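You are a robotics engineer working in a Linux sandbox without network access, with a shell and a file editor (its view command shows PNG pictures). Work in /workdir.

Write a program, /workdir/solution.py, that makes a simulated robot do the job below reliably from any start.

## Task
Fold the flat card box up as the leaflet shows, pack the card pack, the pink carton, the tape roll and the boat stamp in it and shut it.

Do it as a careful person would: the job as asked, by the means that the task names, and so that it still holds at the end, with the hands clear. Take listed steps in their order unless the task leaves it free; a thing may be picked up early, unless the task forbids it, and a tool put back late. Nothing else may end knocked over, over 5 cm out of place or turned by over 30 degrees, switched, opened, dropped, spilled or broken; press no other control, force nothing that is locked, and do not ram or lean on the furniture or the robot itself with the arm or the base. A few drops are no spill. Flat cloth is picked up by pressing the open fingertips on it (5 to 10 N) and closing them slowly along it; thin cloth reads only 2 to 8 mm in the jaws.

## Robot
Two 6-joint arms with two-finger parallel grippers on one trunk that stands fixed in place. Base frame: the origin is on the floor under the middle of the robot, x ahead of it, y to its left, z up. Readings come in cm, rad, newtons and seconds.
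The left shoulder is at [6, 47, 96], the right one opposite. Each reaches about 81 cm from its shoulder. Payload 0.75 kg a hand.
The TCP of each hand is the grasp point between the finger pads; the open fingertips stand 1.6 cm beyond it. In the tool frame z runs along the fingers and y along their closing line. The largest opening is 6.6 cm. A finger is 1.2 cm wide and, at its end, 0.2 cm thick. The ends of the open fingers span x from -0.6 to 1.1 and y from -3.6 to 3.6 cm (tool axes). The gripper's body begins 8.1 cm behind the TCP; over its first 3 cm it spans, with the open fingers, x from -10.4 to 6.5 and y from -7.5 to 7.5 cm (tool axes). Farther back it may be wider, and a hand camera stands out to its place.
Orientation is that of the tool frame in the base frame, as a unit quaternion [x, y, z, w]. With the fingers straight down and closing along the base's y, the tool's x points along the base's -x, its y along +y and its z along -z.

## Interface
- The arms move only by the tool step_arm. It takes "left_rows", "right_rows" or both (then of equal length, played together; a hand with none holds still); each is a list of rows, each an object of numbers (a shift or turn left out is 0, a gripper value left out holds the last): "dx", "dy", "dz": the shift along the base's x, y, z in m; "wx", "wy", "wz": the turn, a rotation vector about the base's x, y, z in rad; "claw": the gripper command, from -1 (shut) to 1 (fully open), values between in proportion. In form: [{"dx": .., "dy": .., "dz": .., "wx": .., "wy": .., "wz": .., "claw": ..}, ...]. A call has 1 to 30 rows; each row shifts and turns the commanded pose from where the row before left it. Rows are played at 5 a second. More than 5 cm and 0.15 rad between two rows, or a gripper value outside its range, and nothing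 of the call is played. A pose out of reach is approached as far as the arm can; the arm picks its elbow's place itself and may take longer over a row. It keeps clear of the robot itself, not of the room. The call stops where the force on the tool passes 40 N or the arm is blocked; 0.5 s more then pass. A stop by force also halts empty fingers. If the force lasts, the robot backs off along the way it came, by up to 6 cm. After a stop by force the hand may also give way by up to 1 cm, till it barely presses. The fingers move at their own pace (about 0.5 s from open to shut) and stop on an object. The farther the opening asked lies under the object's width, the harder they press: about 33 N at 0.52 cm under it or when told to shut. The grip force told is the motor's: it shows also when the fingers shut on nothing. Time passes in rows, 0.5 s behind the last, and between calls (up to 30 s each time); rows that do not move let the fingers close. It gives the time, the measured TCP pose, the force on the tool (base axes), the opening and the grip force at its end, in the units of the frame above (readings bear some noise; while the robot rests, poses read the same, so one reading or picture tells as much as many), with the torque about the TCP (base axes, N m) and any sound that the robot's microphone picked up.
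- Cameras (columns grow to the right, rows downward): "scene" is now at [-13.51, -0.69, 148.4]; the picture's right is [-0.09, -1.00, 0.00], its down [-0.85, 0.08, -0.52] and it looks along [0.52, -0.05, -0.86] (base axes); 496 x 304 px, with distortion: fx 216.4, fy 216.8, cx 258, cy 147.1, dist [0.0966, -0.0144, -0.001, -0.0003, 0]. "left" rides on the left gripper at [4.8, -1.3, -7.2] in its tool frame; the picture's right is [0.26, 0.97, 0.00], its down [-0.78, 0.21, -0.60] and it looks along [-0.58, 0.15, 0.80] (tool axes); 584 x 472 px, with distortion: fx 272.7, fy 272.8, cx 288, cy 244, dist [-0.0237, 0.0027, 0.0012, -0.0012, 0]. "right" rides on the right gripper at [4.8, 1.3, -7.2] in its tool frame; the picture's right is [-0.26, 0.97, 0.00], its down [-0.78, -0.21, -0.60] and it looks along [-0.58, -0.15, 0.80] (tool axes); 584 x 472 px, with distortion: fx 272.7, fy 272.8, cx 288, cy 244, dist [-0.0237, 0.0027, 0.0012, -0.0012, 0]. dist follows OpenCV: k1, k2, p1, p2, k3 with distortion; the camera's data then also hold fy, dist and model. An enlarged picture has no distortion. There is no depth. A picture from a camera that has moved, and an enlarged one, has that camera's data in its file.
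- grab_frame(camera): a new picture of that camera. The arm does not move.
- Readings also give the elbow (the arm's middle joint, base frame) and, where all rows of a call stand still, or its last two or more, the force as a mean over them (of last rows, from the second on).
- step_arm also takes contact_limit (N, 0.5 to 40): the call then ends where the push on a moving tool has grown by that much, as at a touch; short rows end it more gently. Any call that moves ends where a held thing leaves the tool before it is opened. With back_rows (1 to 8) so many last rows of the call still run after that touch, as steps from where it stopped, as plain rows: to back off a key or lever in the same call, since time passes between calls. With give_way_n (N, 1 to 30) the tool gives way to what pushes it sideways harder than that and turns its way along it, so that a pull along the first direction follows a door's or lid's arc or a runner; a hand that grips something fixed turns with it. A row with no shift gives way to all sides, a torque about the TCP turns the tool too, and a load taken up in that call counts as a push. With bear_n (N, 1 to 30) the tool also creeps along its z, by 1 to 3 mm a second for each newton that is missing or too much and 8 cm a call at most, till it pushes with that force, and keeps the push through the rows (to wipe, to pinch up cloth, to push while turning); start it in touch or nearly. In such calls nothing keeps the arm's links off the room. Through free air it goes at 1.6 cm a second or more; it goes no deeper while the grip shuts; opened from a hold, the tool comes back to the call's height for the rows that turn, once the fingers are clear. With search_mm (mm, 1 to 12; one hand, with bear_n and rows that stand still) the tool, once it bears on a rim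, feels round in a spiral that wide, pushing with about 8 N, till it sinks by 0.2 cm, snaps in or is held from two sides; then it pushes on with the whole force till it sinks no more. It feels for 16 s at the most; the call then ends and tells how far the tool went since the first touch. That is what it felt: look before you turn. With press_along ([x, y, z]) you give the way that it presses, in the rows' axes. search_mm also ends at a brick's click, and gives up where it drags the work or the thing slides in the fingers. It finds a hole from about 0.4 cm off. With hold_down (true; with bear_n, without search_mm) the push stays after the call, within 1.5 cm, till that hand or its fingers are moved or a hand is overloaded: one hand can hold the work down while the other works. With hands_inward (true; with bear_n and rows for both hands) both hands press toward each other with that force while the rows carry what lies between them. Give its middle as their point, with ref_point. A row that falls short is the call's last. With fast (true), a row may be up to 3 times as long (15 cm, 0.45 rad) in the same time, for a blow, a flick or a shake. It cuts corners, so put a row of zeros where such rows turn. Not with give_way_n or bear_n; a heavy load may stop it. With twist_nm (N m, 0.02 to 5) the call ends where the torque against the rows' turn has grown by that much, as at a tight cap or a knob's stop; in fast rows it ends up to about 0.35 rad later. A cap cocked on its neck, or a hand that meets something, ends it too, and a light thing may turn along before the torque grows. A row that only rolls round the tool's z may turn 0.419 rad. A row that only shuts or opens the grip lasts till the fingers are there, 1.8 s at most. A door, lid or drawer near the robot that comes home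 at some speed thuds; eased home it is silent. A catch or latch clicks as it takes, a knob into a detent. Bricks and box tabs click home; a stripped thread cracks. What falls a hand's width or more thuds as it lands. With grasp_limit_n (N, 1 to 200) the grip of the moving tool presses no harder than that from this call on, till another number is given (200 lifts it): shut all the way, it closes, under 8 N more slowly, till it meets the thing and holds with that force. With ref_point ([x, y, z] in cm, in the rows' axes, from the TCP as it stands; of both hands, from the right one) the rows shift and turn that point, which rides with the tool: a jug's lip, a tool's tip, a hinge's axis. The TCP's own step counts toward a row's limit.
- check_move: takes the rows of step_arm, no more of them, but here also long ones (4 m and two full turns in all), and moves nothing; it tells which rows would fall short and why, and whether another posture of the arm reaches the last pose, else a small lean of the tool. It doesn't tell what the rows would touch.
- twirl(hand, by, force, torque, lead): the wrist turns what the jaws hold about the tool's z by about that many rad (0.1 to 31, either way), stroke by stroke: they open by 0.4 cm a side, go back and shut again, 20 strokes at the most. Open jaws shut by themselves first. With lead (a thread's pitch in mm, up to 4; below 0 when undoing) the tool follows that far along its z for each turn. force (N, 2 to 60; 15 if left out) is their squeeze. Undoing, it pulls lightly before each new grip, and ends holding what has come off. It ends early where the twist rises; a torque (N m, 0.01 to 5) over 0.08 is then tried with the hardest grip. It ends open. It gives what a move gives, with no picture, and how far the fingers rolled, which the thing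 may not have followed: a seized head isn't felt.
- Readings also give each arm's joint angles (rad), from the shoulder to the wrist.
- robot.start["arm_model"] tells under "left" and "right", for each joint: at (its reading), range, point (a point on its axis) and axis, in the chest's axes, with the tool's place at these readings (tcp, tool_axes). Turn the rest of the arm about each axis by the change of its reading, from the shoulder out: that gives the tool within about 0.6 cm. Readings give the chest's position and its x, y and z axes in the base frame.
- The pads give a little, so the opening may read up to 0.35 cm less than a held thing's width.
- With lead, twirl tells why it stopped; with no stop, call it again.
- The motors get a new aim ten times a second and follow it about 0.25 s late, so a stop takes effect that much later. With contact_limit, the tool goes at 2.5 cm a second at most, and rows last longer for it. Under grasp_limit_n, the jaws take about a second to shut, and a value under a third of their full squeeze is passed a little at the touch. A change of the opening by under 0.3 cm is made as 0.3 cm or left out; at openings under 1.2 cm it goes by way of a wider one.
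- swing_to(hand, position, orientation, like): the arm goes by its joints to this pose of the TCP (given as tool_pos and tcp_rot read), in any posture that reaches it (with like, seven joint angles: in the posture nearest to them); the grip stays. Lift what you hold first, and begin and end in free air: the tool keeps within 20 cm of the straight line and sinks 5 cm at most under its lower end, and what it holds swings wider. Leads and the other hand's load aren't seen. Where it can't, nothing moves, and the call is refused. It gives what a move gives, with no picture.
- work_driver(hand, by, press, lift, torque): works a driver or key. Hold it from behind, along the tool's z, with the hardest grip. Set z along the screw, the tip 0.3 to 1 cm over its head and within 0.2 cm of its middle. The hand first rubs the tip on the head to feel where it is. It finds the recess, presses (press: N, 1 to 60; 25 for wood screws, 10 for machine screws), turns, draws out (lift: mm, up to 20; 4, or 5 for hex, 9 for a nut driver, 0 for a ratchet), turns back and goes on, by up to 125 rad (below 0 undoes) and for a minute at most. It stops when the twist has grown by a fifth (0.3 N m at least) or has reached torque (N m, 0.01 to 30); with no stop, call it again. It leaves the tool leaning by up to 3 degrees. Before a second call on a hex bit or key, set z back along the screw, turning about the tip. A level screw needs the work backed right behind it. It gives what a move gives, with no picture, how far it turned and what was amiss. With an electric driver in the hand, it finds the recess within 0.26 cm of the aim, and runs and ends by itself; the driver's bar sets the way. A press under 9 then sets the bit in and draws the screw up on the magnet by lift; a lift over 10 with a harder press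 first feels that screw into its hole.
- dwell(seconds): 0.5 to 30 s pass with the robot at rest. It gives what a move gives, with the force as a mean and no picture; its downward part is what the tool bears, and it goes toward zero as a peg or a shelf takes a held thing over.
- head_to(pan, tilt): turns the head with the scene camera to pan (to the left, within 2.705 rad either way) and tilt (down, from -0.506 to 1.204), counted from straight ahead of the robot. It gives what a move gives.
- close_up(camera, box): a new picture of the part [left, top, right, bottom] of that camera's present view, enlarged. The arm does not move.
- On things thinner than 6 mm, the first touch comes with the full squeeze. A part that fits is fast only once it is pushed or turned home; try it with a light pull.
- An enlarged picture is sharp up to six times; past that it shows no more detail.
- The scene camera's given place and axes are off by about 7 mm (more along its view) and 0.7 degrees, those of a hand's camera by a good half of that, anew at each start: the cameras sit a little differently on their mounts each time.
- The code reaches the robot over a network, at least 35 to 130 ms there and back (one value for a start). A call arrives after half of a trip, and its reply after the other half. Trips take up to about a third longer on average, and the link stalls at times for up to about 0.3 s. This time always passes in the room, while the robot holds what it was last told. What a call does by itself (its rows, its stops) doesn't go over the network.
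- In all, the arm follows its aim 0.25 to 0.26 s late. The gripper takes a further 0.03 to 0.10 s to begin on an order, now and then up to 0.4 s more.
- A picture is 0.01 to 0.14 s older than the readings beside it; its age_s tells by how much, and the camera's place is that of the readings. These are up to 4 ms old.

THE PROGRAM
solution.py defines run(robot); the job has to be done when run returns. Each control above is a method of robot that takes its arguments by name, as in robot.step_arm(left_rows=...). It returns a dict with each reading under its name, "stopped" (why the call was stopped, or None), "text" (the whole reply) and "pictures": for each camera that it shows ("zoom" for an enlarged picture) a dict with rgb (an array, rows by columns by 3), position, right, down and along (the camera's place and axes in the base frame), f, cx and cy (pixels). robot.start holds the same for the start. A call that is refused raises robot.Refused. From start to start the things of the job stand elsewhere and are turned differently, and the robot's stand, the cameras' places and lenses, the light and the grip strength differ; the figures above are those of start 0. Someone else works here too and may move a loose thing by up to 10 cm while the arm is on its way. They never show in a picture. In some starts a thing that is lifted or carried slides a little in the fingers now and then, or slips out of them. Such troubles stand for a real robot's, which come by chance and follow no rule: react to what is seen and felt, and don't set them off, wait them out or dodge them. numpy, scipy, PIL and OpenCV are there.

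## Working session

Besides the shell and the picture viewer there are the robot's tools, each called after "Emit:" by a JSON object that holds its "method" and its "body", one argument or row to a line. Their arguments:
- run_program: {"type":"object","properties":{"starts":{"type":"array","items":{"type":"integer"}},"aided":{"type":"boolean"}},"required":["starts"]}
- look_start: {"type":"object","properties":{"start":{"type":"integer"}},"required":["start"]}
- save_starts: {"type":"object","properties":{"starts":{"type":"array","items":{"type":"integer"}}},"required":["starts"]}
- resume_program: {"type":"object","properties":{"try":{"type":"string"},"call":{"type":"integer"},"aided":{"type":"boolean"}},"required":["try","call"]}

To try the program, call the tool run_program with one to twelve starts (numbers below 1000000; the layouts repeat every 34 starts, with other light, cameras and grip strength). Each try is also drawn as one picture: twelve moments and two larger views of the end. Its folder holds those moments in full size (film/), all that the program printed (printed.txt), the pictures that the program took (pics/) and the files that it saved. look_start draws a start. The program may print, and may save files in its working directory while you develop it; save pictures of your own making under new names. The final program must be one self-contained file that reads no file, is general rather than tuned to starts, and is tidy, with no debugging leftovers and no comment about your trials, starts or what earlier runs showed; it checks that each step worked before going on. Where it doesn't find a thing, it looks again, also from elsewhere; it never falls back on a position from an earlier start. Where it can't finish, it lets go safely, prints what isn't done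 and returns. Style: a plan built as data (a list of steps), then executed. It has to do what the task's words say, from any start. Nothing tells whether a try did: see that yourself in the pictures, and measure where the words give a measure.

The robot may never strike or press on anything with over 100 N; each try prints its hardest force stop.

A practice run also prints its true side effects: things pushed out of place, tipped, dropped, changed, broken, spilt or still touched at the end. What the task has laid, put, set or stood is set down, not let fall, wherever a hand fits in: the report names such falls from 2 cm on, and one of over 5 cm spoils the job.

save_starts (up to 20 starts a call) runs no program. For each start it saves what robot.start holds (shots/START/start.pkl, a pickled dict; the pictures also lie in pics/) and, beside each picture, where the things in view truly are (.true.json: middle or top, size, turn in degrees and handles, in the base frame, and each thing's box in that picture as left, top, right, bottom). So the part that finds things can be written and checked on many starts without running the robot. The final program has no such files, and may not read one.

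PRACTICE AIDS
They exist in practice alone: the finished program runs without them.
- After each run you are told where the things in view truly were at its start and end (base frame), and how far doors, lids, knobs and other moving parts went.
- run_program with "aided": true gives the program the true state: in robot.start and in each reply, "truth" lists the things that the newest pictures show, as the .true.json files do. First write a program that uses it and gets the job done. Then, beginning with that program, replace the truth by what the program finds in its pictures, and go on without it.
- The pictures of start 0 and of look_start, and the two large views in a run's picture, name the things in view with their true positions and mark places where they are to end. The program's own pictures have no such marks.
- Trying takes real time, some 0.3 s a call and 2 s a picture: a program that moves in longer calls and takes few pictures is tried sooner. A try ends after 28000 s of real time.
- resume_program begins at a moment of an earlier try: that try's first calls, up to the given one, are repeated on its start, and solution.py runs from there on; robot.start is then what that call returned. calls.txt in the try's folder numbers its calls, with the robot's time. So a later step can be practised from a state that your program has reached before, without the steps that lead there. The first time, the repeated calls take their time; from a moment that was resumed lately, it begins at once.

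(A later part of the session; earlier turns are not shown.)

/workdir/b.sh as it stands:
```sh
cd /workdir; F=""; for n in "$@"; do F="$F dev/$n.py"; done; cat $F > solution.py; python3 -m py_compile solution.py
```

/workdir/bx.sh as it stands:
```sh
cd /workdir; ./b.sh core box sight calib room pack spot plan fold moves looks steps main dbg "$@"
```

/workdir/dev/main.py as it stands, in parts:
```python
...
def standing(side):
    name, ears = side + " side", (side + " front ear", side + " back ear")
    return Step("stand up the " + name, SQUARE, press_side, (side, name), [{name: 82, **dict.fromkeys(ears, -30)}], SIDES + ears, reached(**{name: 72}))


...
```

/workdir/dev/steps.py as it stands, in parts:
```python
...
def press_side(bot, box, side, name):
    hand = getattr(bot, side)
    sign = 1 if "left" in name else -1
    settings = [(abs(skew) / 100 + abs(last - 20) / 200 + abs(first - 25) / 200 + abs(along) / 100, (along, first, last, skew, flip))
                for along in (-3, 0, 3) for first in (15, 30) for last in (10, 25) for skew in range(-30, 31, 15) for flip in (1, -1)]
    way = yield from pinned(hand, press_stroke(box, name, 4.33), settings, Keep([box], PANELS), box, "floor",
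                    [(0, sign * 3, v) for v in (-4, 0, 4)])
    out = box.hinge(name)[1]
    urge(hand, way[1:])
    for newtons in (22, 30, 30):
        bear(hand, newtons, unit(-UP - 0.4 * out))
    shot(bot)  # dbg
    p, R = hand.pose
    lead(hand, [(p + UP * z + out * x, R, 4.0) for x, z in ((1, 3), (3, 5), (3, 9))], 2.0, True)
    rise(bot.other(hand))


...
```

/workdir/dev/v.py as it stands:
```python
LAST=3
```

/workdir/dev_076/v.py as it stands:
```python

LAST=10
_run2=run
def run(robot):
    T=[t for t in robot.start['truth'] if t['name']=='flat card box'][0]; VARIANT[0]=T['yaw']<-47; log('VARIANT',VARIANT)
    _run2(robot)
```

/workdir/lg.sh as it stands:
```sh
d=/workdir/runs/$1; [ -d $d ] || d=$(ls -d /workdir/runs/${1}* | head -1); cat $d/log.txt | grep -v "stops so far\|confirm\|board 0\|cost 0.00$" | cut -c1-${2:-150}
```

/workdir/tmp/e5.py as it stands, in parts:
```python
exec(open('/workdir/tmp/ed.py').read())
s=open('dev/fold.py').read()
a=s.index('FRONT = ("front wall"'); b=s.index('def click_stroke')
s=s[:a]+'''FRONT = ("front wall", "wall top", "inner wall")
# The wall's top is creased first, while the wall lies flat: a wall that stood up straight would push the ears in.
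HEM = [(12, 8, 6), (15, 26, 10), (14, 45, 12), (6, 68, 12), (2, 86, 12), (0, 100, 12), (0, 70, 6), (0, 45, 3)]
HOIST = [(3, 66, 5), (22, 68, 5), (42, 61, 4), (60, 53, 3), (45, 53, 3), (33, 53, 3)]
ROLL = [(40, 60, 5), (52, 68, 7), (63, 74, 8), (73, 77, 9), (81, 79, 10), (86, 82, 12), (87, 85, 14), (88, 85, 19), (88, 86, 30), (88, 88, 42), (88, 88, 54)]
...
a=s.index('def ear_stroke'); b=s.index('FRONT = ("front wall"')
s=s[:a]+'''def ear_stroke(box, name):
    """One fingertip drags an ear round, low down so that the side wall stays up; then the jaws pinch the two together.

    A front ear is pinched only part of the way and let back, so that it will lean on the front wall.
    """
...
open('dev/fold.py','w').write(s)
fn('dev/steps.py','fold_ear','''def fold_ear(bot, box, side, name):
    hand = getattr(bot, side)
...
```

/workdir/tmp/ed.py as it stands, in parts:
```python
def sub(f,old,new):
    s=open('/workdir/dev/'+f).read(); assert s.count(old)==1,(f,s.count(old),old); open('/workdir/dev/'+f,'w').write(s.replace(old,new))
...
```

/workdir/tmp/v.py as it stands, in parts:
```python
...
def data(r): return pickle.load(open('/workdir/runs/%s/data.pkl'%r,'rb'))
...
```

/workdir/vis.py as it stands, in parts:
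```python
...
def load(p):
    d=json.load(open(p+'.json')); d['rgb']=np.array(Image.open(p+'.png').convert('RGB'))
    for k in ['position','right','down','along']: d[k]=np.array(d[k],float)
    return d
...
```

Emit:
{"method": "run_program", "body": {
  "starts": [0,3,5,6],
  "aided": true
}}

```text
start 0: the program ran to its end; ended at 504 s after 244 calls; force stops 3, the hardest at 45 N; side effects: none; picture: runs/077_start0/film.png
truly, at the start (base frame, cm): flat card box middle [35.0, 12.6, 74.1], turned -33.0 degrees; card pack middle [58.3, -3.3, 75.7], turned -46.0 degrees; flat card box inside top [35.1, 12.7, 74.3], turned -33.0 degrees; pink carton middle [64.1, -10.2, 75.7], turned -57.0 degrees; tape roll middle [50.7, -9.1, 75.7], turned 130.0 degrees; boat stamp middle [56.2, -15.6, 75.7], turned -40.0 degrees; flat card box back wall middle [39.7, 20.0, 74.1], turned to -0.0 degrees (shut 90.0, open 0.0); flat card box right side middle [44.1, 6.7, 74.1], turned to 0.0 degrees (shut 90.0, open 0.0); flat card box right back ear middle [48.8, 14.1, 74.1], turned to 0.0 degrees (shut 90.0, open 0.0); flat card box front wall middle [30.2, 5.1, 74.1], turned to -0.0 degrees (shut 90.0, open 0.0); flat card box lid middle [44.2, 27.0, 74.1], turned to -0.0 degrees (shut 90.0, open 0.0); flat card box left side middle [25.9, 18.4, 74.1], turned to 0.0 degrees (shut 90.0, open 0.0); flat card box left back ear middle [30.6, 25.8, 74.1], turned to 0.0 degrees (shut 90.0, open 0.0); flat card box right front ear middle [39.2, -0.9, 74.1], turned to -0.0 degrees (shut 90.0, open 0.0); flat card box right lid wing middle [52.6, 22.0, 74.1], turned to 0.0 degrees (shut 90.0, open 0.0); flat card box wall top middle [28.9, 3.0, 74.1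], turned to -0.0 degrees (shut 90.0, open 0.0)
truly, at the end (base frame, cm): flat card box middle [34.9, 6.3, 74.1], turned -54.0 degrees; card pack middle [58.3, -3.3, 75.7], turned -46.0 degrees; flat card box inside top [35.0, 6.4, 74.3], turned -54.0 degrees; pink carton middle [64.1, -10.2, 75.7], turned -57.0 degrees; tape roll middle [50.7, -9.1, 75.7], turned 130.0 degrees; boat stamp middle [56.2, -15.6, 75.7], turned -40.0 degrees; flat card box left back ear middle [35.6, 19.3, 76.4], turned to -42.6 degrees (shut 90.0, open 0.0); flat card box left lid wing middle [43.3, 24.4, 74.7], turned to 2.2 degrees (shut 90.0, open 0.0); flat card box left side middle [29.9, 13.3, 76.3], turned to 92.9 degrees (shut 90.0, open 0.0); flat card box right front ear middle [34.1, -6.9, 76.4], turned to -42.9 degrees (shut 90.0, open 0.0); flat card box left front ear middle [22.1, 9.9, 76.4], turned to -42.6 degrees (shut 90.0, open 0.0); striped hand towel middle [29.0, 66.1, 75.7], its own corners [[32.5, 55.5, 74.3], [21.1, 64.1, 74.1], [29.4, 71.5, 79.1], [36.8, 68.2, 74.1]], 36% lying open; flat card box lid middle [48.8, 16.3, 74.7], turned to -0.6 degrees (shut 90.0, open 0.0); flat card box back wall middle [42.1, 11.4, 74.3], turned to 3.1 degrees (shut 90.0, open 0.0); flat card box lid flap middle [55.2, 20.8, 75.0], turned to 0.5 degrees (shut 90.0, open 0.0); card box leaflet middle [64.9, 41.2, 87.3], turned -55.0 degrees
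truly, parts that move: flat card box back wall turns from 90 (shut) to 0 (open) degrees: -0 at the start, -0 to 10.3 on the way, 3.1 at the end; flat card box right side turns from 90 (shut) to 0 (open) degrees: 0 at the start, 0 to 161.9 on the way, 93.8 at the end; flat card box right back ear turns from 90 (shut) to 0 (open) degrees: 0 at the start, -78.9 to 0.3 on the way, -43 at the end; flat card box front wall turns from 90 (shut) to 0 (open) degrees: -0 at the start, -2.9 to 0.5 on the way, 0.4 at the end; flat card box lid turns from 90 (shut) to 0 (open) degrees: -0 at the start, -0.6 to 3.6 on the way, -0.6 at the end; flat card box left side turns from 90 (shut) to 0 (open) degrees: 0 at the start, 0 to 159.9 on the way, 92.9 at the end; flat card box left back ear turns from 90 (shut) to 0 (open) degrees: 0 at the start, -77.7 to 1 on the way, -42.6 at the end; flat card box right front ear turns from 90 (shut) to 0 (open) degrees: -0 at the start, -78.9 to 0.8 on the way, -42.9 at the end
Stopped: dev stop. Not done: fold in the right front ear; fold in the left back ear; fold in the left front ear; fold in the right back ear; crease the front wall's top; lift the front wall; roll the front wall and lock its tabs; raise the back wall; bend the left lid wing; bend the right lid wing; crease the left lid wing; crease the right lid wing; bend the lid flap; draw the board with the goods nearer; pack the card pack; pack the pink carton; pack the tape roll; pack the boat stamp; put the board back; shut the lid; press the lid home

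start 3: the program ran to its end; ended at 505 s after 227 calls; force stops 3, the hardest at 43 N; side effects: none; picture: runs/077_start3/film.png
truly, at the start (base frame, cm): flat card box middle [37.2, 11.5, 74.1], turned -45.0 degrees; card pack middle [58.1, -3.0, 75.7], turned -45.0 degrees; flat card box inside top [37.3, 11.6, 74.3], turned -45.0 degrees; pink carton middle [64.0, -9.8, 75.7], turned -56.0 degrees; tape roll middle [50.6, -8.8, 75.7], turned 131.0 degrees; boat stamp middle [56.2, -15.3, 75.7], turned -39.0 degrees; flat card box front wall middle [31.0, 5.2, 74.1], turned to -0.0 degrees (shut 90.0, open 0.0); flat card box wall top middle [29.2, 3.5, 74.1], turned to -0.0 degrees (shut 90.0, open 0.0); flat card box left side middle [29.6, 19.1, 74.1], turned to 0.0 degrees (shut 90.0, open 0.0); flat card box left front ear middle [23.2, 12.7, 74.1], turned to -0.0 degrees (shut 90.0, open 0.0); flat card box inner wall middle [27.5, 1.7, 74.1], turned to 0.0 degrees (shut 90.0, open 0.0); flat card box back wall middle [43.5, 17.7, 74.1], turned to -0.0 degrees (shut 90.0, open 0.0); flat card box right side middle [44.9, 3.8, 74.1], turned to 0.0 degrees (shut 90.0, open 0.0); flat card box right front ear middle [38.5, -2.6, 74.1], turned to -0.0 degrees (shut 90.0, open 0.0); flat card box left back ear middle [35.8, 25.3, 74.1], turned to 0.0 degrees (shut 90.0, open 0.0); flat card box right back ear middle [51.0, 10.0, 74.1], turned to 0.0 degrees (shut 90.0, open 0.0)
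truly, at the end (base frame, cm): flat card box middle [35.6, 6.5, 74.1], turned -57.0 degrees; card pack middle [58.1, -3.0, 75.7], turned -45.0 degrees; flat card box inside top [35.8, 6.6, 74.3], turned -57.0 degrees; pink carton middle [64.0, -9.8, 75.7], turned -56.0 degrees; tape roll middle [50.6, -8.8, 75.7], turned 131.0 degrees; boat stamp middle [56.2, -15.3, 75.7], turned -39.0 degrees; flat card box left back ear middle [36.9, 19.5, 76.3], turned to -40.9 degrees (shut 90.0, open 0.0); flat card box left lid wing middle [44.8, 24.3, 74.6], turned to 1.4 degrees (shut 90.0, open 0.0); flat card box left side middle [30.9, 13.7, 76.3], turned to 91.7 degrees (shut 90.0, open 0.0); flat card box left front ear middle [23.0, 10.6, 76.3], turned to -40.9 degrees (shut 90.0, open 0.0); flat card box right front ear middle [34.4, -6.7, 76.4], turned to -41.7 degrees (shut 90.0, open 0.0); striped hand towel middle [29.0, 66.1, 75.7], its own corners [[32.5, 55.5, 74.3], [21.1, 64.1, 74.1], [29.4, 71.5, 79.1], [36.8, 68.2, 74.1]], 36% lying open; flat card box back wall middle [43.0, 11.4, 74.2], turned to 2.4 degrees (shut 90.0, open 0.0); flat card box lid middle [50.0, 15.9, 74.5], turned to -0.5 degrees (shut 90.0, open 0.0); card box leaflet middle [63.6, 41.8, 87.3], turned -51.0 degrees; flat card box inner wall middle [24.1, -1.0, 74.2], turned to -0.5 degrees (shut 90.0, open 0.0)
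truly, parts that move: flat card box front wall turns from 90 (shut) to 0 (open) degrees: -0 at the start, -2.9 to 0.5 on the way, 0.5 at the end; flat card box wall top turns from 90 (shut) to 0 (open) degrees: -0 at the start, -1.2 to -0 on the way, -0.3 at the end; flat card box left side turns from 90 (shut) to 0 (open) degrees: 0 at the start, -0.1 to 160.4 on the way, 91.7 at the end; flat card box left front ear turns from 90 (shut) to 0 (open) degrees: -0 at the start, -78.8 to 0.1 on the way, -40.9 at the end; flat card box inner wall turns from 90 (shut) to 0 (open) degrees: 0 at the start, -1.4 to 0 on the way, -0.5 at the end; flat card box back wall turns from 90 (shut) to 0 (open) degrees: -0 at the start, -0 to 9.7 on the way, 2.4 at the end; flat card box right side turns from 90 (shut) to 0 (open) degrees: 0 at the start, 0 to 161.9 on the way, 92 at the end; flat card box right front ear turns from 90 (shut) to 0 (open) degrees: -0 at the start, -78.9 to 0.5 on the way, -41.7 at the end
Stopped: dev stop. Not done: fold in the right front ear; fold in the left back ear; fold in the left front ear; fold in the right back ear; crease the front wall's top; lift the front wall; roll the front wall and lock its tabs; raise the back wall; bend the left lid wing; bend the right lid wing; crease the left lid wing; crease the right lid wing; bend the lid flap; draw the board with the goods nearer; pack the card pack; pack the pink carton; pack the tape roll; pack the boat stamp; put the board back; shut the lid; press the lid home

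start 5: the program ran to its end; ended at 490 s after 222 calls; force stops 3, the hardest at 44 N; side effects: none; picture: runs/077_start5/film.png
truly, at the start (base frame, cm): flat card box middle [37.8, 10.8, 74.1], turned -38.0 degrees; card pack middle [57.1, -4.1, 75.7], turned -25.0 degrees; flat card box inside top [37.9, 10.9, 74.3], turned -38.0 degrees; pink carton middle [65.0, -8.5, 75.7], turned -36.0 degrees; tape roll middle [52.1, -12.2, 75.7], turned 151.0 degrees; boat stamp middle [59.5, -16.3, 75.7], turned -19.0 degrees; flat card box front wall middle [32.4, 3.8, 74.1], turned to -0.0 degrees (shut 90.0, open 0.0); flat card box left side middle [29.2, 17.4, 74.1], turned to 0.0 degrees (shut 90.0, open 0.0); flat card box wall top middle [30.8, 1.9, 74.1], turned to -0.0 degrees (shut 90.0, open 0.0); flat card box left front ear middle [23.7, 10.3, 74.1], turned to -0.0 degrees (shut 90.0, open 0.0); flat card box back wall middle [43.2, 17.8, 74.1], turned to -0.0 degrees (shut 90.0, open 0.0); flat card box inner wall middle [29.3, -0.1, 74.1], turned to 0.0 degrees (shut 90.0, open 0.0); flat card box left back ear middle [34.6, 24.3, 74.1], turned to 0.0 degrees (shut 90.0, open 0.0); flat card box right side middle [46.3, 4.2, 74.1], turned to 0.0 degrees (shut 90.0, open 0.0); flat card box right front ear middle [40.8, -2.9, 74.1], turned to -0.0 degrees (shut 90.0, open 0.0); flat card box right back ear middle [51.7, 11.1, 74.1], turned to 0.0 degrees (shut 90.0, open 0.0)
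truly, at the end (base frame, cm): flat card box middle [35.8, 6.7, 74.1], turned -56.0 degrees; card pack middle [57.1, -4.1, 75.7], turned -25.0 degrees; flat card box inside top [36.0, 6.8, 74.3], turned -56.0 degrees; pink carton middle [65.0, -8.5, 75.7], turned -36.0 degrees; tape roll middle [52.1, -12.2, 75.7], turned 151.0 degrees; boat stamp middle [59.5, -16.3, 75.7], turned -19.0 degrees; flat card box left back ear middle [37.0, 19.7, 76.3], turned to -40.5 degrees (shut 90.0, open 0.0); flat card box left lid wing middle [44.9, 24.5, 74.6], turned to 1.4 degrees (shut 90.0, open 0.0); flat card box left side middle [31.0, 13.8, 76.3], turned to 90.8 degrees (shut 90.0, open 0.0); flat card box left front ear middle [23.1, 10.7, 76.3], turned to -40.5 degrees (shut 90.0, open 0.0); flat card box right front ear middle [34.6, -6.6, 76.4], turned to -41.8 degrees (shut 90.0, open 0.0); striped hand towel middle [29.0, 66.1, 75.7], its own corners [[32.5, 55.5, 74.3], [21.1, 64.1, 74.1], [29.4, 71.5, 79.1], [36.8, 68.2, 74.1]], 36% lying open; flat card box back wall middle [43.2, 11.6, 74.2], turned to 2.6 degrees (shut 90.0, open 0.0); flat card box lid middle [50.1, 16.1, 74.5], turned to -0.7 degrees (shut 90.0, open 0.0); flat card box lid flap middle [56.6, 20.5, 74.8], turned to 0.5 degrees (shut 90.0, open 0.0); card box leaflet middle [65.5, 38.2, 87.3], turned -44.0 degrees
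truly, parts that move: flat card box front wall turns from 90 (shut) to 0 (open) degrees: -0 at the start, -3.2 to 0.5 on the way, 0.5 at the end; flat card box left side turns from 90 (shut) to 0 (open) degrees: 0 at the start, -0.1 to 159.9 on the way, 90.8 at the end; flat card box wall top turns from 90 (shut) to 0 (open) degrees: -0 at the start, -1.5 to -0 on the way, -0.3 at the end; flat card box left front ear turns from 90 (shut) to 0 (open) degrees: -0 at the start, -77.4 to 0.1 on the way, -40.5 at the end; flat card box back wall turns from 90 (shut) to 0 (open) degrees: -0 at the start, -0 to 10 on the way, 2.6 at the end; flat card box inner wall turns from 90 (shut) to 0 (open) degrees: 0 at the start, -1.5 to 0 on the way, -0.4 at the end; flat card box left back ear turns from 90 (shut) to 0 (open) degrees: 0 at the start, -77.4 to 1.3 on the way, -40.5 at the end; flat card box right side turns from 90 (shut) to 0 (open) degrees: 0 at the start, 0 to 161.9 on the way, 92.2 at the end
Stopped: dev stop. Not done: fold in the right front ear; fold in the left back ear; fold in the left front ear; fold in the right back ear; crease the front wall's top; lift the front wall; roll the front wall and lock its tabs; raise the back wall; bend the left lid wing; bend the right lid wing; crease the left lid wing; crease the right lid wing; bend the lid flap; draw the board with the goods nearer; pack the card pack; pack the pink carton; pack the tape roll; pack the boat stamp; put the board back; shut the lid; press the lid home

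start 6: the program ran to its end; ended at 536 s after 248 calls; force stops 3, the hardest at 43 N; side effects: none; picture: runs/077_start6/film.png
truly, at the start (base frame, cm): flat card box middle [36.4, 12.9, 74.1], turned -64.0 degrees; card pack middle [58.8, -3.7, 75.7], turned -45.0 degrees; flat card box inside top [36.6, 13.0, 74.3], turned -64.0 degrees; pink carton middle [64.7, -10.5, 75.7], turned -56.0 degrees; tape roll middle [51.3, -9.5, 75.7], turned 131.0 degrees; boat stamp middle [56.8, -15.9, 75.7], turned -39.0 degrees; flat card box front wall middle [28.5, 9.0, 74.1], turned to -0.0 degrees (shut 90.0, open 0.0); flat card box wall top middle [26.2, 7.9, 74.1], turned to -0.0 degrees (shut 90.0, open 0.0); flat card box right side middle [41.2, 3.2, 74.1], turned to 0.0 degrees (shut 90.0, open 0.0); flat card box inner wall middle [24.1, 6.8, 74.1], turned to 0.0 degrees (shut 90.0, open 0.0); flat card box right front ear middle [33.1, -0.8, 74.1], turned to -0.0 degrees (shut 90.0, open 0.0); flat card box back wall middle [44.3, 16.8, 74.1], turned to -0.0 degrees (shut 90.0, open 0.0); flat card box left side middle [31.6, 22.6, 74.1], turned to 0.0 degrees (shut 90.0, open 0.0); flat card box left front ear middle [23.5, 18.6, 74.1], turned to -0.0 degrees (shut 90.0, open 0.0); flat card box right back ear middle [49.0, 7.1, 74.1], turned to 0.0 degrees (shut 90.0, open 0.0); flat card box left back ear middle [39.5, 26.4, 74.1], turned to 0.0 degrees (shut 90.0, open 0.0)
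truly, at the end (base frame, cm): flat card box middle [34.8, 7.4, 74.1], turned -56.0 degrees; card pack middle [58.8, -3.7, 75.7], turned -45.0 degrees; flat card box inside top [35.0, 7.5, 74.3], turned -56.0 degrees; pink carton middle [64.7, -10.5, 75.7], turned -56.0 degrees; tape roll middle [51.3, -9.5, 75.7], turned 131.0 degrees; boat stamp middle [56.8, -15.9, 75.7], turned -39.0 degrees; flat card box left back ear middle [35.8, 20.4, 76.3], turned to -41.0 degrees (shut 90.0, open 0.0); flat card box left lid wing middle [43.7, 25.3, 74.8], turned to 1.4 degrees (shut 90.0, open 0.0); flat card box left side middle [30.0, 14.5, 76.3], turned to 91.6 degrees (shut 90.0, open 0.0); flat card box left front ear middle [22.1, 11.3, 76.3], turned to -41.0 degrees (shut 90.0, open 0.0); flat card box right front ear middle [33.8, -5.8, 76.4], turned to -42.7 degrees (shut 90.0, open 0.0); flat card box back wall middle [42.1, 12.4, 74.3], turned to 3.7 degrees (shut 90.0, open 0.0); striped hand towel middle [29.0, 66.1, 75.7], its own corners [[32.5, 55.5, 74.3], [21.1, 64.1, 74.1], [29.4, 71.5, 79.1], [36.8, 68.2, 74.1]], 36% lying open; flat card box lid middle [49.0, 17.0, 74.8], turned to -0.5 degrees (shut 90.0, open 0.0); flat card box lid flap middle [55.5, 21.4, 75.2], turned to 0.5 degrees (shut 90.0, open 0.0); card box leaflet middle [63.4, 44.1, 87.3], turned -35.0 degrees
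truly, parts that move: flat card box front wall turns from 90 (shut) to 0 (open) degrees: -0 at the start, -3.5 to 0.5 on the way, 0.5 at the end; flat card box wall top turns from 90 (shut) to 0 (open) degrees: -0 at the start, -1 to -0 on the way, -0.4 at the end; flat card box right side turns from 90 (shut) to 0 (open) degrees: 0 at the start, 0 to 162 on the way, 93.3 at the end; flat card box inner wall turns from 90 (shut) to 0 (open) degrees: 0 at the start, -1.2 to 0 on the way, -0.5 at the end; flat card box right front ear turns from 90 (shut) to 0 (open) degrees: -0 at the start, -78.8 to 0.5 on the way, -42.7 at the end; flat card box back wall turns from 90 (shut) to 0 (open) degrees: -0 at the start, -0 to 10.1 on the way, 3.7 at the end; flat card box left side turns from 90 (shut) to 0 (open) degrees: 0 at the start, -0.1 to 160 on the way, 91.6 at the end; flat card box left front ear turns from 90 (shut) to 0 (open) degrees: -0 at the start, -78.4 to 0.2 on the way, -41 at the end
Stopped: dev stop. Not done: fold in the right front ear; fold in the left back ear; fold in the left front ear; fold in the right back ear; crease the front wall's top; lift the front wall; roll the front wall and lock its tabs; raise the back wall; bend the left lid wing; bend the right lid wing; crease the left lid wing; crease the right lid wing; bend the lid flap; draw the board with the goods nearer; pack the card pack; pack the pink carton; pack the tape roll; pack the boat stamp; put the board back; shut the lid; press the lid home
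```

```bash
cd /workdir; cat > tmp/s2.py <<'E'
exec(open('/workdir/tmp/v.py').read())
for r in sys.argv[1:]:
  for side in ('right','left'):
    out=[]
    for d in data(r):
        if d['tag']=='move':
            T=d['truth']; a=T[side+' side']['now']
            if a>128 and side in d['hands']:
                h=d['hands'][side]; out.append('%.0f/%.0f F%.0f%s'%(a,T[side+' front ear']['now'],np.linalg.norm(h['force']),' STOP' if d['stop'] else ''))
    print(r,side,' | '.join(out))
E
python3 tmp/s2.py 077_start0 077_start3 077_start5 077_start6; grep STOP runs/077_start0/log.txt; ./lg.sh 077_start0 | tail -12
```

```text
077_start0 right 136/-2 F9 | 153/-50 F20 | 159/-76 F8 STOP | 162/-79 F37
077_start0 left 135/-1 F11 | 153/-51 F21 | 160/-78 F9 STOP | 160/-78 F9 STOP
077_start3 right 134/-1 F12 | 151/-44 F20 | 162/-79 F38 | 159/-77 F6 STOP
077_start3 left 133/-0 F10 | 150/-39 F22 | 159/-76 F8 STOP | 160/-79 F13 STOP
   STOP 197 stopped in row 10 (right hand): the force on the tool passed its limit at 42 N (the readin
   STOP 234 stopped in row 10 (left hand): the force on the tool passed its limit at 43 N (the reading
   STOP 235 stopped in row 8 (left hand): the force on the tool passed its limit at 45 N (the readings
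  bring [35.8   6.46] -54 cost 0.18
   carry right 0.13 3 3
  look 171 0.65 [34.5  6.6] -53 err [-0.2  0.1] 0 rs:50 ls:22
   cost 0.18 [0.08 0.1  0.  ] ((3, 30, 25, 0, -1), (-3, 4, 15, 90, 135))
   STOP 197 stopped in row 10 (right hand): the force on the tool passed its limit at 42 N (the readin
  look 206 0.70 [34.5  6.6] -53 err [-0.2  0.1] -0 rs:96 rfe:-41 rbe:-43 ls:22
STEP stand up the left side 206
   cost 0.41 [0.31 0.1  0.  ] ((3, 15, 10, 15, 1), (3, -4, 15, 270, 45))
   STOP 234 stopped in row 10 (left hand): the force on the tool passed its limit at 43 N (the reading
   STOP 235 stopped in row 8 (left hand): the force on the tool passed its limit at 45 N (the readings
  look 244 0.72 [34.6  6.5] -54 err [-0.3  0.2] -0 rs:96 ls:93 lfe:-39 lbe:-44
end 419 cpu 30 {'step_arm': (169, 335), 'head_to': (1, 1), 'grab_frame': (56, 45), 'close_up': (18, 9)}Traceback (most recent call last):
  File "/workdir/tmp/s2.py", line 7, in <module>
    T=d['truth']; a=T[side+' side']['now']
                    ~^^^^^^^^^^^^^^
KeyError: 'right side'
```

```bash
cd /workdir; python3 - <<'E'
exec(open('tmp/ed.py').read())
sub('steps.py','for newtons in (22, 30, 30):','for newtons in (22, 26, 26):')
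sub('main.py','[{name: 82, **dict.fromkeys(ears, -30)}]','[{name: 89, **dict.fromkeys(ears, -38)}]')
E
cat tmp/p2.py; cat tmp/v.py; cat tmp/g7.py; cat tmp/t4.py; cat dev/pack.py; ls shots | tr '\n' ' '
```

```text
# offline bot from a saved state: st(run,step)
import os; os.environ['MODS']='core box sight calib room pack spot plan fold moves looks steps main'
exec(open('/workdir/tmp/l1.py').read())
def log(*a): print(*a)
class Rb: pass
def offline(i=1):
    s,T=start(i); rb=Rb(); rb.start=dict(s); b=Bot(rb,s['arm_model']); return b
def put(h,pose):
    p,R=h.motors.pose(h.arm.joints(*pose[:2])); L=h.bot.last; L[h.side+'_tool_pos']=p; L[h.side+'_tcp_rot']=Rotation.from_matrix(R).as_quat(); h.restart()
def parked(b):
    for h in b.hands:
        away=unit((PARK[h.side]-WORK)*(1,1,0)); put(h,(PARK[h.side],leaning(cross(away,UP),away*36)))
def st(run,step):
    r=os.path.basename(sorted(glob.glob('/workdir/runs/%s*'%run))[0]); S=[d for d in data(r) if d['tag']=='state' and d['step']==step][0]['state']; b=offline()
    for h,e,u in zip(b.hands,S['errors'],S['build']): h.build=u; h.motors=Arm(*u); h.correct(e)
    b.box=Box(*S['box']); b.things=S['things']; b.board,b.board_home=[x and Good('board',*x) for x in S['boards']]
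    for k,v in S['plain'].items(): setattr(b,k,v)
    parked(b); return b
def station(b,s):
    along=cross(b.inward,UP); m=b.inward*(b.edge+s.inset)+along*s.along+UP*(TABLE+CARD/2)
    return fitted_in(b,b.box.moved(m,np.degrees(np.arctan2(along[1],along[0]))+s.yaw))
import sys,pickle,os,time,json
os.chdir('/workdir/tmp')
exec(''.join(open('/workdir/dev/%s.py'%n).read() for n in os.environ.get('MODS','core box plan fold sight calib room pack spot').split()))
np.set_printoptions(precision=2, suppress=True, linewidth=200)
def log(*a): pass
Z=np.zeros(3)
def data(r): return pickle.load(open('/workdir/runs/%s/data.pkl'%r,'rb'))
def start(i):
    s=pickle.load(open(f'/workdir/shots/{i}/start.pkl','rb')); T={}
    for c in ('scene','left','right'):
        for t in json.load(open(f'/workdir/shots/{i}/pics/000_{c}.true.json'))['things']: T[t['name'].replace('flat card box ','')]=t
    return s,T
def flat(T):
    X=Box(Z,np.eye(3)); A=[];B=[]
    for n in CREASES:
        if n in T: A.append(X.hinge(n)[0][:2]); B.append(T[n]['pivot'][:2])
    A,B=np.array(A),np.array(B); a,c=A-A.mean(0),B-B.mean(0); yaw=np.arctan2((a[:,0]*c[:,1]-a[:,1]*c[:,0]).sum(),(a*c).sum()); R=about(UP,np.degrees(yaw))
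    return Box(np.r_[B.mean(0)-R[:2,:2]@A.mean(0),74.14],R)
def draw(v,X,k=1):
    im=np.ascontiguousarray(v.rgb[...,::-1].astype(np.uint8)); im[v.clear==0,0]=90; im=cv2.resize(im,None,fx=k,fy=k,interpolation=cv2.INTER_CUBIC); E=Edges(v,X)
    for p,f in zip(E.pixels,E.free): cv2.circle(im,tuple(int(x) for x in (p+.5)*k),1,(0,0,255) if f else (255,0,0),-1)
    return im
def mont(T,n,k=1,out='a'):
    T=[cv2.resize(t,T[0].shape[1::-1]) for t in T]
    while len(T)%n: T.append(T[0]*0)
    cv2.imwrite('/workdir/tmp/%s.png'%out,cv2.resize(np.vstack([np.hstack(T[i:i+n]) for i in range(0,len(T),n)]),None,fx=k,fy=k,interpolation=cv2.INTER_AREA))
exec(open('/workdir/tmp/p2.py').read())
b=st('073_start3',15); b.box=station(b,FACING); keep=Keep([b.box],PANELS); h=b.right; b.things=b.things[np.linalg.norm(b.things[:,:2]-(57,-9),axis=1)>16]
for i in map(int,sys.argv[1:]):
    s,T=start(i); T={t['name']:t for t in (T if isinstance(T,list) else T.values())}
    G=[Good(n,np.r_[T[n]['centre'][:2],74.9],T[n]['yaw']) for n in GOODS]
    c=np.mean([g.foot for g in G],0); b.board=Good('board',np.r_[c[:2],74],G[0].yaw-4)
    t=time.time(); p=board_place(b,[b.box],lambda place: max(52, board_reach(b, place)) + 0.2 * np.linalg.norm(place - b.board.foot)); sh=p-b.board.foot
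    r=rate(h,drag_stroke(h,b.board,sh),drag_settings(b.board),Keep([b.box],goods=G)); o=[]
    for g in G:
        g.foot=g.foot+sh; q=rate(h,take_stroke(g,b.box),take_settings(g.name),keep); o.append('%.2f%s'%q[0][:2] if q else 'NONE')
    print(i,p[:2],'%.2f%s'%r[0][:2] if r else CHOSE,*o,'%.0fs'%(time.time()-t))
exec(open('/workdir/tmp/p2.py').read())
b=st(sys.argv[1],0); b.box=b.box.folded({'back wall':3})
for step in PLAN:
    if step.station:
        t=time.time(); box,c=best_stand(b,step); n=station(b,step.station); b.box=box; effort(b,step,box)
        print('%-38s %.1fs'%(step.what,time.time()-t),box.middle[:2],round(box.yaw),'(nominal)' if np.allclose(n.middle,box.middle) and abs(n.yaw-box.yaw)<1 else 'MOVED','%.1f'%leeway(b,box),'%.2f'%c,*CHOSE)
    b.box=b.box.folded(step.shapes[0])


# ---------------------------------------------------------------- the goods

BOARD = 0.9                 # thickness of the board on which the goods lie
GOODS_BOARD = (17.0, 19.0, BOARD)
# size; place (u, v) in the box; the jaws' line there, from u; the jaws' possible lines on the thing, from its length
GOODS = {"card pack": ((7.0, 5.0, 1.6), (-3.2, 0.0), 90, (90,)),
         "pink carton": ((4.0, 4.0, 1.6), (3.1, 3.2), 0, (0, 90)),
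         "tape roll": ((4.0, 4.0, 1.6), (3.2, -2.5), 0, range(0, 180, 15)),
         "boat stamp": ((3.6, 2.8, 1.7), (-2.2, 4.35), 0, (0,))}


class Good:
    """One of the things to pack: the middle of its underside, and the heading of its length."""

    def __init__(self, name, foot, yaw):
        self.name, self.foot, self.yaw, self.size = name, np.array(foot, float), yaw, GOODS[name][0] if name in GOODS else GOODS_BOARD

    def width(self, line):
        return self.size[line == 90]

    def dots(self):
        """Points of its upper face."""
        length, width, height = self.size
        outline = np.c_[oblong(-length / 2, length / 2, -width / 2, width / 2), np.zeros(4)]
        return self.foot + spread(outline, 1.0) @ about(UP, self.yaw).T + UP * height


def spin_to_place(good, box, line, lean, flip, half_turns):
    return wrapped(box.yaw + GOODS[good.name][2] - good.yaw - line, 180) + 180 * half_turns


def take_stroke(good, box):
    """Take a thing by its sides, carry it low over the wall and set it down at its place."""
    place = box.point("floor", *GOODS[good.name][1], CARD / 2)

    def make(line, lean, flip, half_turns):
        jaws = heading(good.yaw + line)
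        back, slant = cross(jaws, UP), np.sin(np.radians(lean))
        R = leaning(jaws * flip, back * lean)
        hold = UP * (0.35 + 0.8 * abs(slant)) - back * 0.4 * slant
        spin = spin_to_place(good, box, line, lean, flip, half_turns)

        def pose(t, height, width):
            F, foot = about(UP, spin * t), good.foot + (place - good.foot) * t
            return at(np.r_[foot[:2], height] + F @ hold, F @ R, width)
        wide, loose, high = min(OPEN, good.width(line) + 2.2), good.width(line) + 0.7, TABLE + WALL + 1.5
        return [pose(0, high, wide), pose(0, good.foot[2], wide)] + [pose(t, high, good.width(line)) for t in np.linspace(0, 1, 6)] + \
               [pose(1, place[2], loose), pose(1, high, loose)]
    return make


def take_settings(name):
    return [(abs(lean) / 100 + abs(half_turns) / 10, (line, lean, flip, half_turns))
            for line in GOODS[name][3] for lean in (0, 10, -10, 20, -20, 30, -30, 38, -38) for flip in (1, -1) for half_turns in (-1, 0, 1)]


def drag_stroke(hand, good, shift):
    """Both fingertips bear on a thing's top and draw it along, leaning as the reach needs."""
    def make(u, v, width, more, flip):
        top = good.foot + about(UP, good.yaw) @ (u, v, good.size[2])
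        axes = [(point, natural(hand, point, flip, more)) for t in np.linspace(0, 1, 8) for point in [top + shift * t]]
        return [at(point + UP * 0.8 * np.hypot(*R[:2, 2]), R, width) for point, R in axes]
    return make


def drag_settings(good):
    offsets, widths = ((0,), (good.size[1] - 1.8,)) if good.name in GOODS else ((0, 1.5, -1.5, 3.5, -3.5), (6, 2))
    return [(np.hypot(u, v) / 15 + (width < 3) / 8 + abs(more) / 100, (u, v, width, more, flip))
            for u in offsets for v in offsets for width in widths for more in (-4, 3, 10) for flip in (0, 180)]
0 1 10 11 12 13 14 15 16 17 18 19 2 20 21 22 23 24 25 26 27 28 29 3 30 31 32 33 4 5 6 7 8 9 
```

```bash
cd /workdir; python3 - <<'E'
import json,glob
for s in range(34):
    f=glob.glob(f'shots/{s}/**/*scene*.true.json',recursive=True)
    if not f: continue
    T=json.load(open(f[0])); T=T if isinstance(T,list) else T.get('things',T)
    d={t['name']:t for t in T}
    def g(n): 
        t=d.get(n); return '%s %s'%([round(x) for x in t['centre'][:2]],round(t.get('yaw',0))) if t else None
    print(s,'box',g('flat card box'),'pack',g('card pack'),'carton',g('pink carton'),'leaf',g('card box leaflet'),[n for n in d if 'flat card' not in n and n not in('card pack','pink carton','tape roll','boat stamp','card box leaflet')])
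E
```

```text
0 box [35, 13] -33 pack [58, -3] -46 carton [64, -10] -57 leaf None []
1 box [37, 12] -44 pack [59, -4] -43 carton [65, -10] -54 leaf None ['goods board']
2 box [37, 12] -53 pack [60, -3] -55 carton [65, -11] -66 leaf None ['goods board']
3 box [37, 12] -45 pack [58, -3] -45 carton [64, -10] -56 leaf None []
4 box [38, 10] -24 pack [61, -4] -66 carton [64, -12] -77 leaf None []
5 box [38, 11] -38 pack [57, -4] -25 carton [65, -8] -36 leaf None []
6 box [36, 13] -64 pack [59, -4] -45 carton [65, -10] -56 leaf None []
7 box [34, 13] -50 pack [57, -4] -38 carton [64, -10] -49 leaf None []
8 box [37, 10] -38 pack [59, -2] -54 carton [64, -10] -65 leaf None ['goods board']
9 box [36, 10] -53 pack [55, -2] -32 carton [63, -7] -43 leaf None []
10 box [29, 26] -50 pack [52, 7] -57 carton [56, 0] -68 leaf None ['goods board']
11 box [35, 13] -50 pack [57, -2] -39 carton [64, -8] -50 leaf None []
12 box [37, 12] -21 pack [57, -4] -40 carton [64, -10] -51 leaf None []
13 box [36, 13] -48 pack [60, -4] -53 carton [64, -11] -64 leaf None []
14 box [37, 11] -45 pack [58, -1] -49 carton [64, -8] -60 leaf None ['goods board']
15 box [37, 11] -49 pack [55, -5] -14 carton [64, -8] -25 leaf None ['goods board']
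16 box [38, 11] -40 pack [57, -4] -26 carton [64, -9] -37 leaf None []
17 box [34, 14] -49 pack [58, -5] -44 carton [64, -12] -55 leaf None []
18 box [34, 15] -60 pack [56, -3] -39 carton [62, -9] -50 leaf None []
19 box [38, 11] -45 pack [58, -2] -50 carton [63, -9] -61 leaf None []
20 box [34, 14] -45 pack [56, -4] -39 carton [63, -10] -50 leaf None []
21 box [36, 13] -41 pack [59, -2] -57 carton [64, -10] -68 leaf None []
22 box [36, 12] -32 pack [58, -2] -47 carton [64, -9] -58 leaf None []
23 box [36, 14] -55 pack [58, -1] -49 carton [64, -8] -60 leaf None []
24 box [34, 14] -44 pack [59, -5] -47 carton [65, -12] -58 leaf None ['goods board']
25 box [36, 13] -54 pack [58, -2] -43 carton [64, -8] -54 leaf None []
26 box [37, 12] -33 pack [58, -1] -46 carton [63, -8] -57 leaf None []
27 box [34, 14] -21 pack [58, -5] -44 carton [64, -11] -55 leaf None []
28 box [38, 12] -42 pack [58, -2] -50 carton [63, -9] -61 leaf None []
29 box [37, 10] -44 pack [60, -4] -53 carton [65, -11] -64 leaf None ['goods board']
30 box [28, 27] -41 pack [53, 6] -70 carton [55, -2] -81 leaf None ['goods board']
31 box [37, 10] -29 pack [57, -4] -42 carton [63, -10] -53 leaf None []
32 box [34, 15] -32 pack [57, -4] -35 carton [64, -9] -46 leaf None []
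33 box [35, 12] -28 pack [58, -4] -39 carton [64, -10] -50 leaf None []
```

```bash
cd /workdir; ./bx.sh; python3 - <<'E'
import cv2,numpy as np
A=[cv2.resize(cv2.imread(f'/workdir/shots/{s}/pics/000_scene.png'),None,fx=1.5,fy=1.5,interpolation=cv2.INTER_CUBIC) for s in (10,30)]
cv2.imwrite('/workdir/tmp/a.png',np.hstack(A))
E
```

```text
(no output)
```

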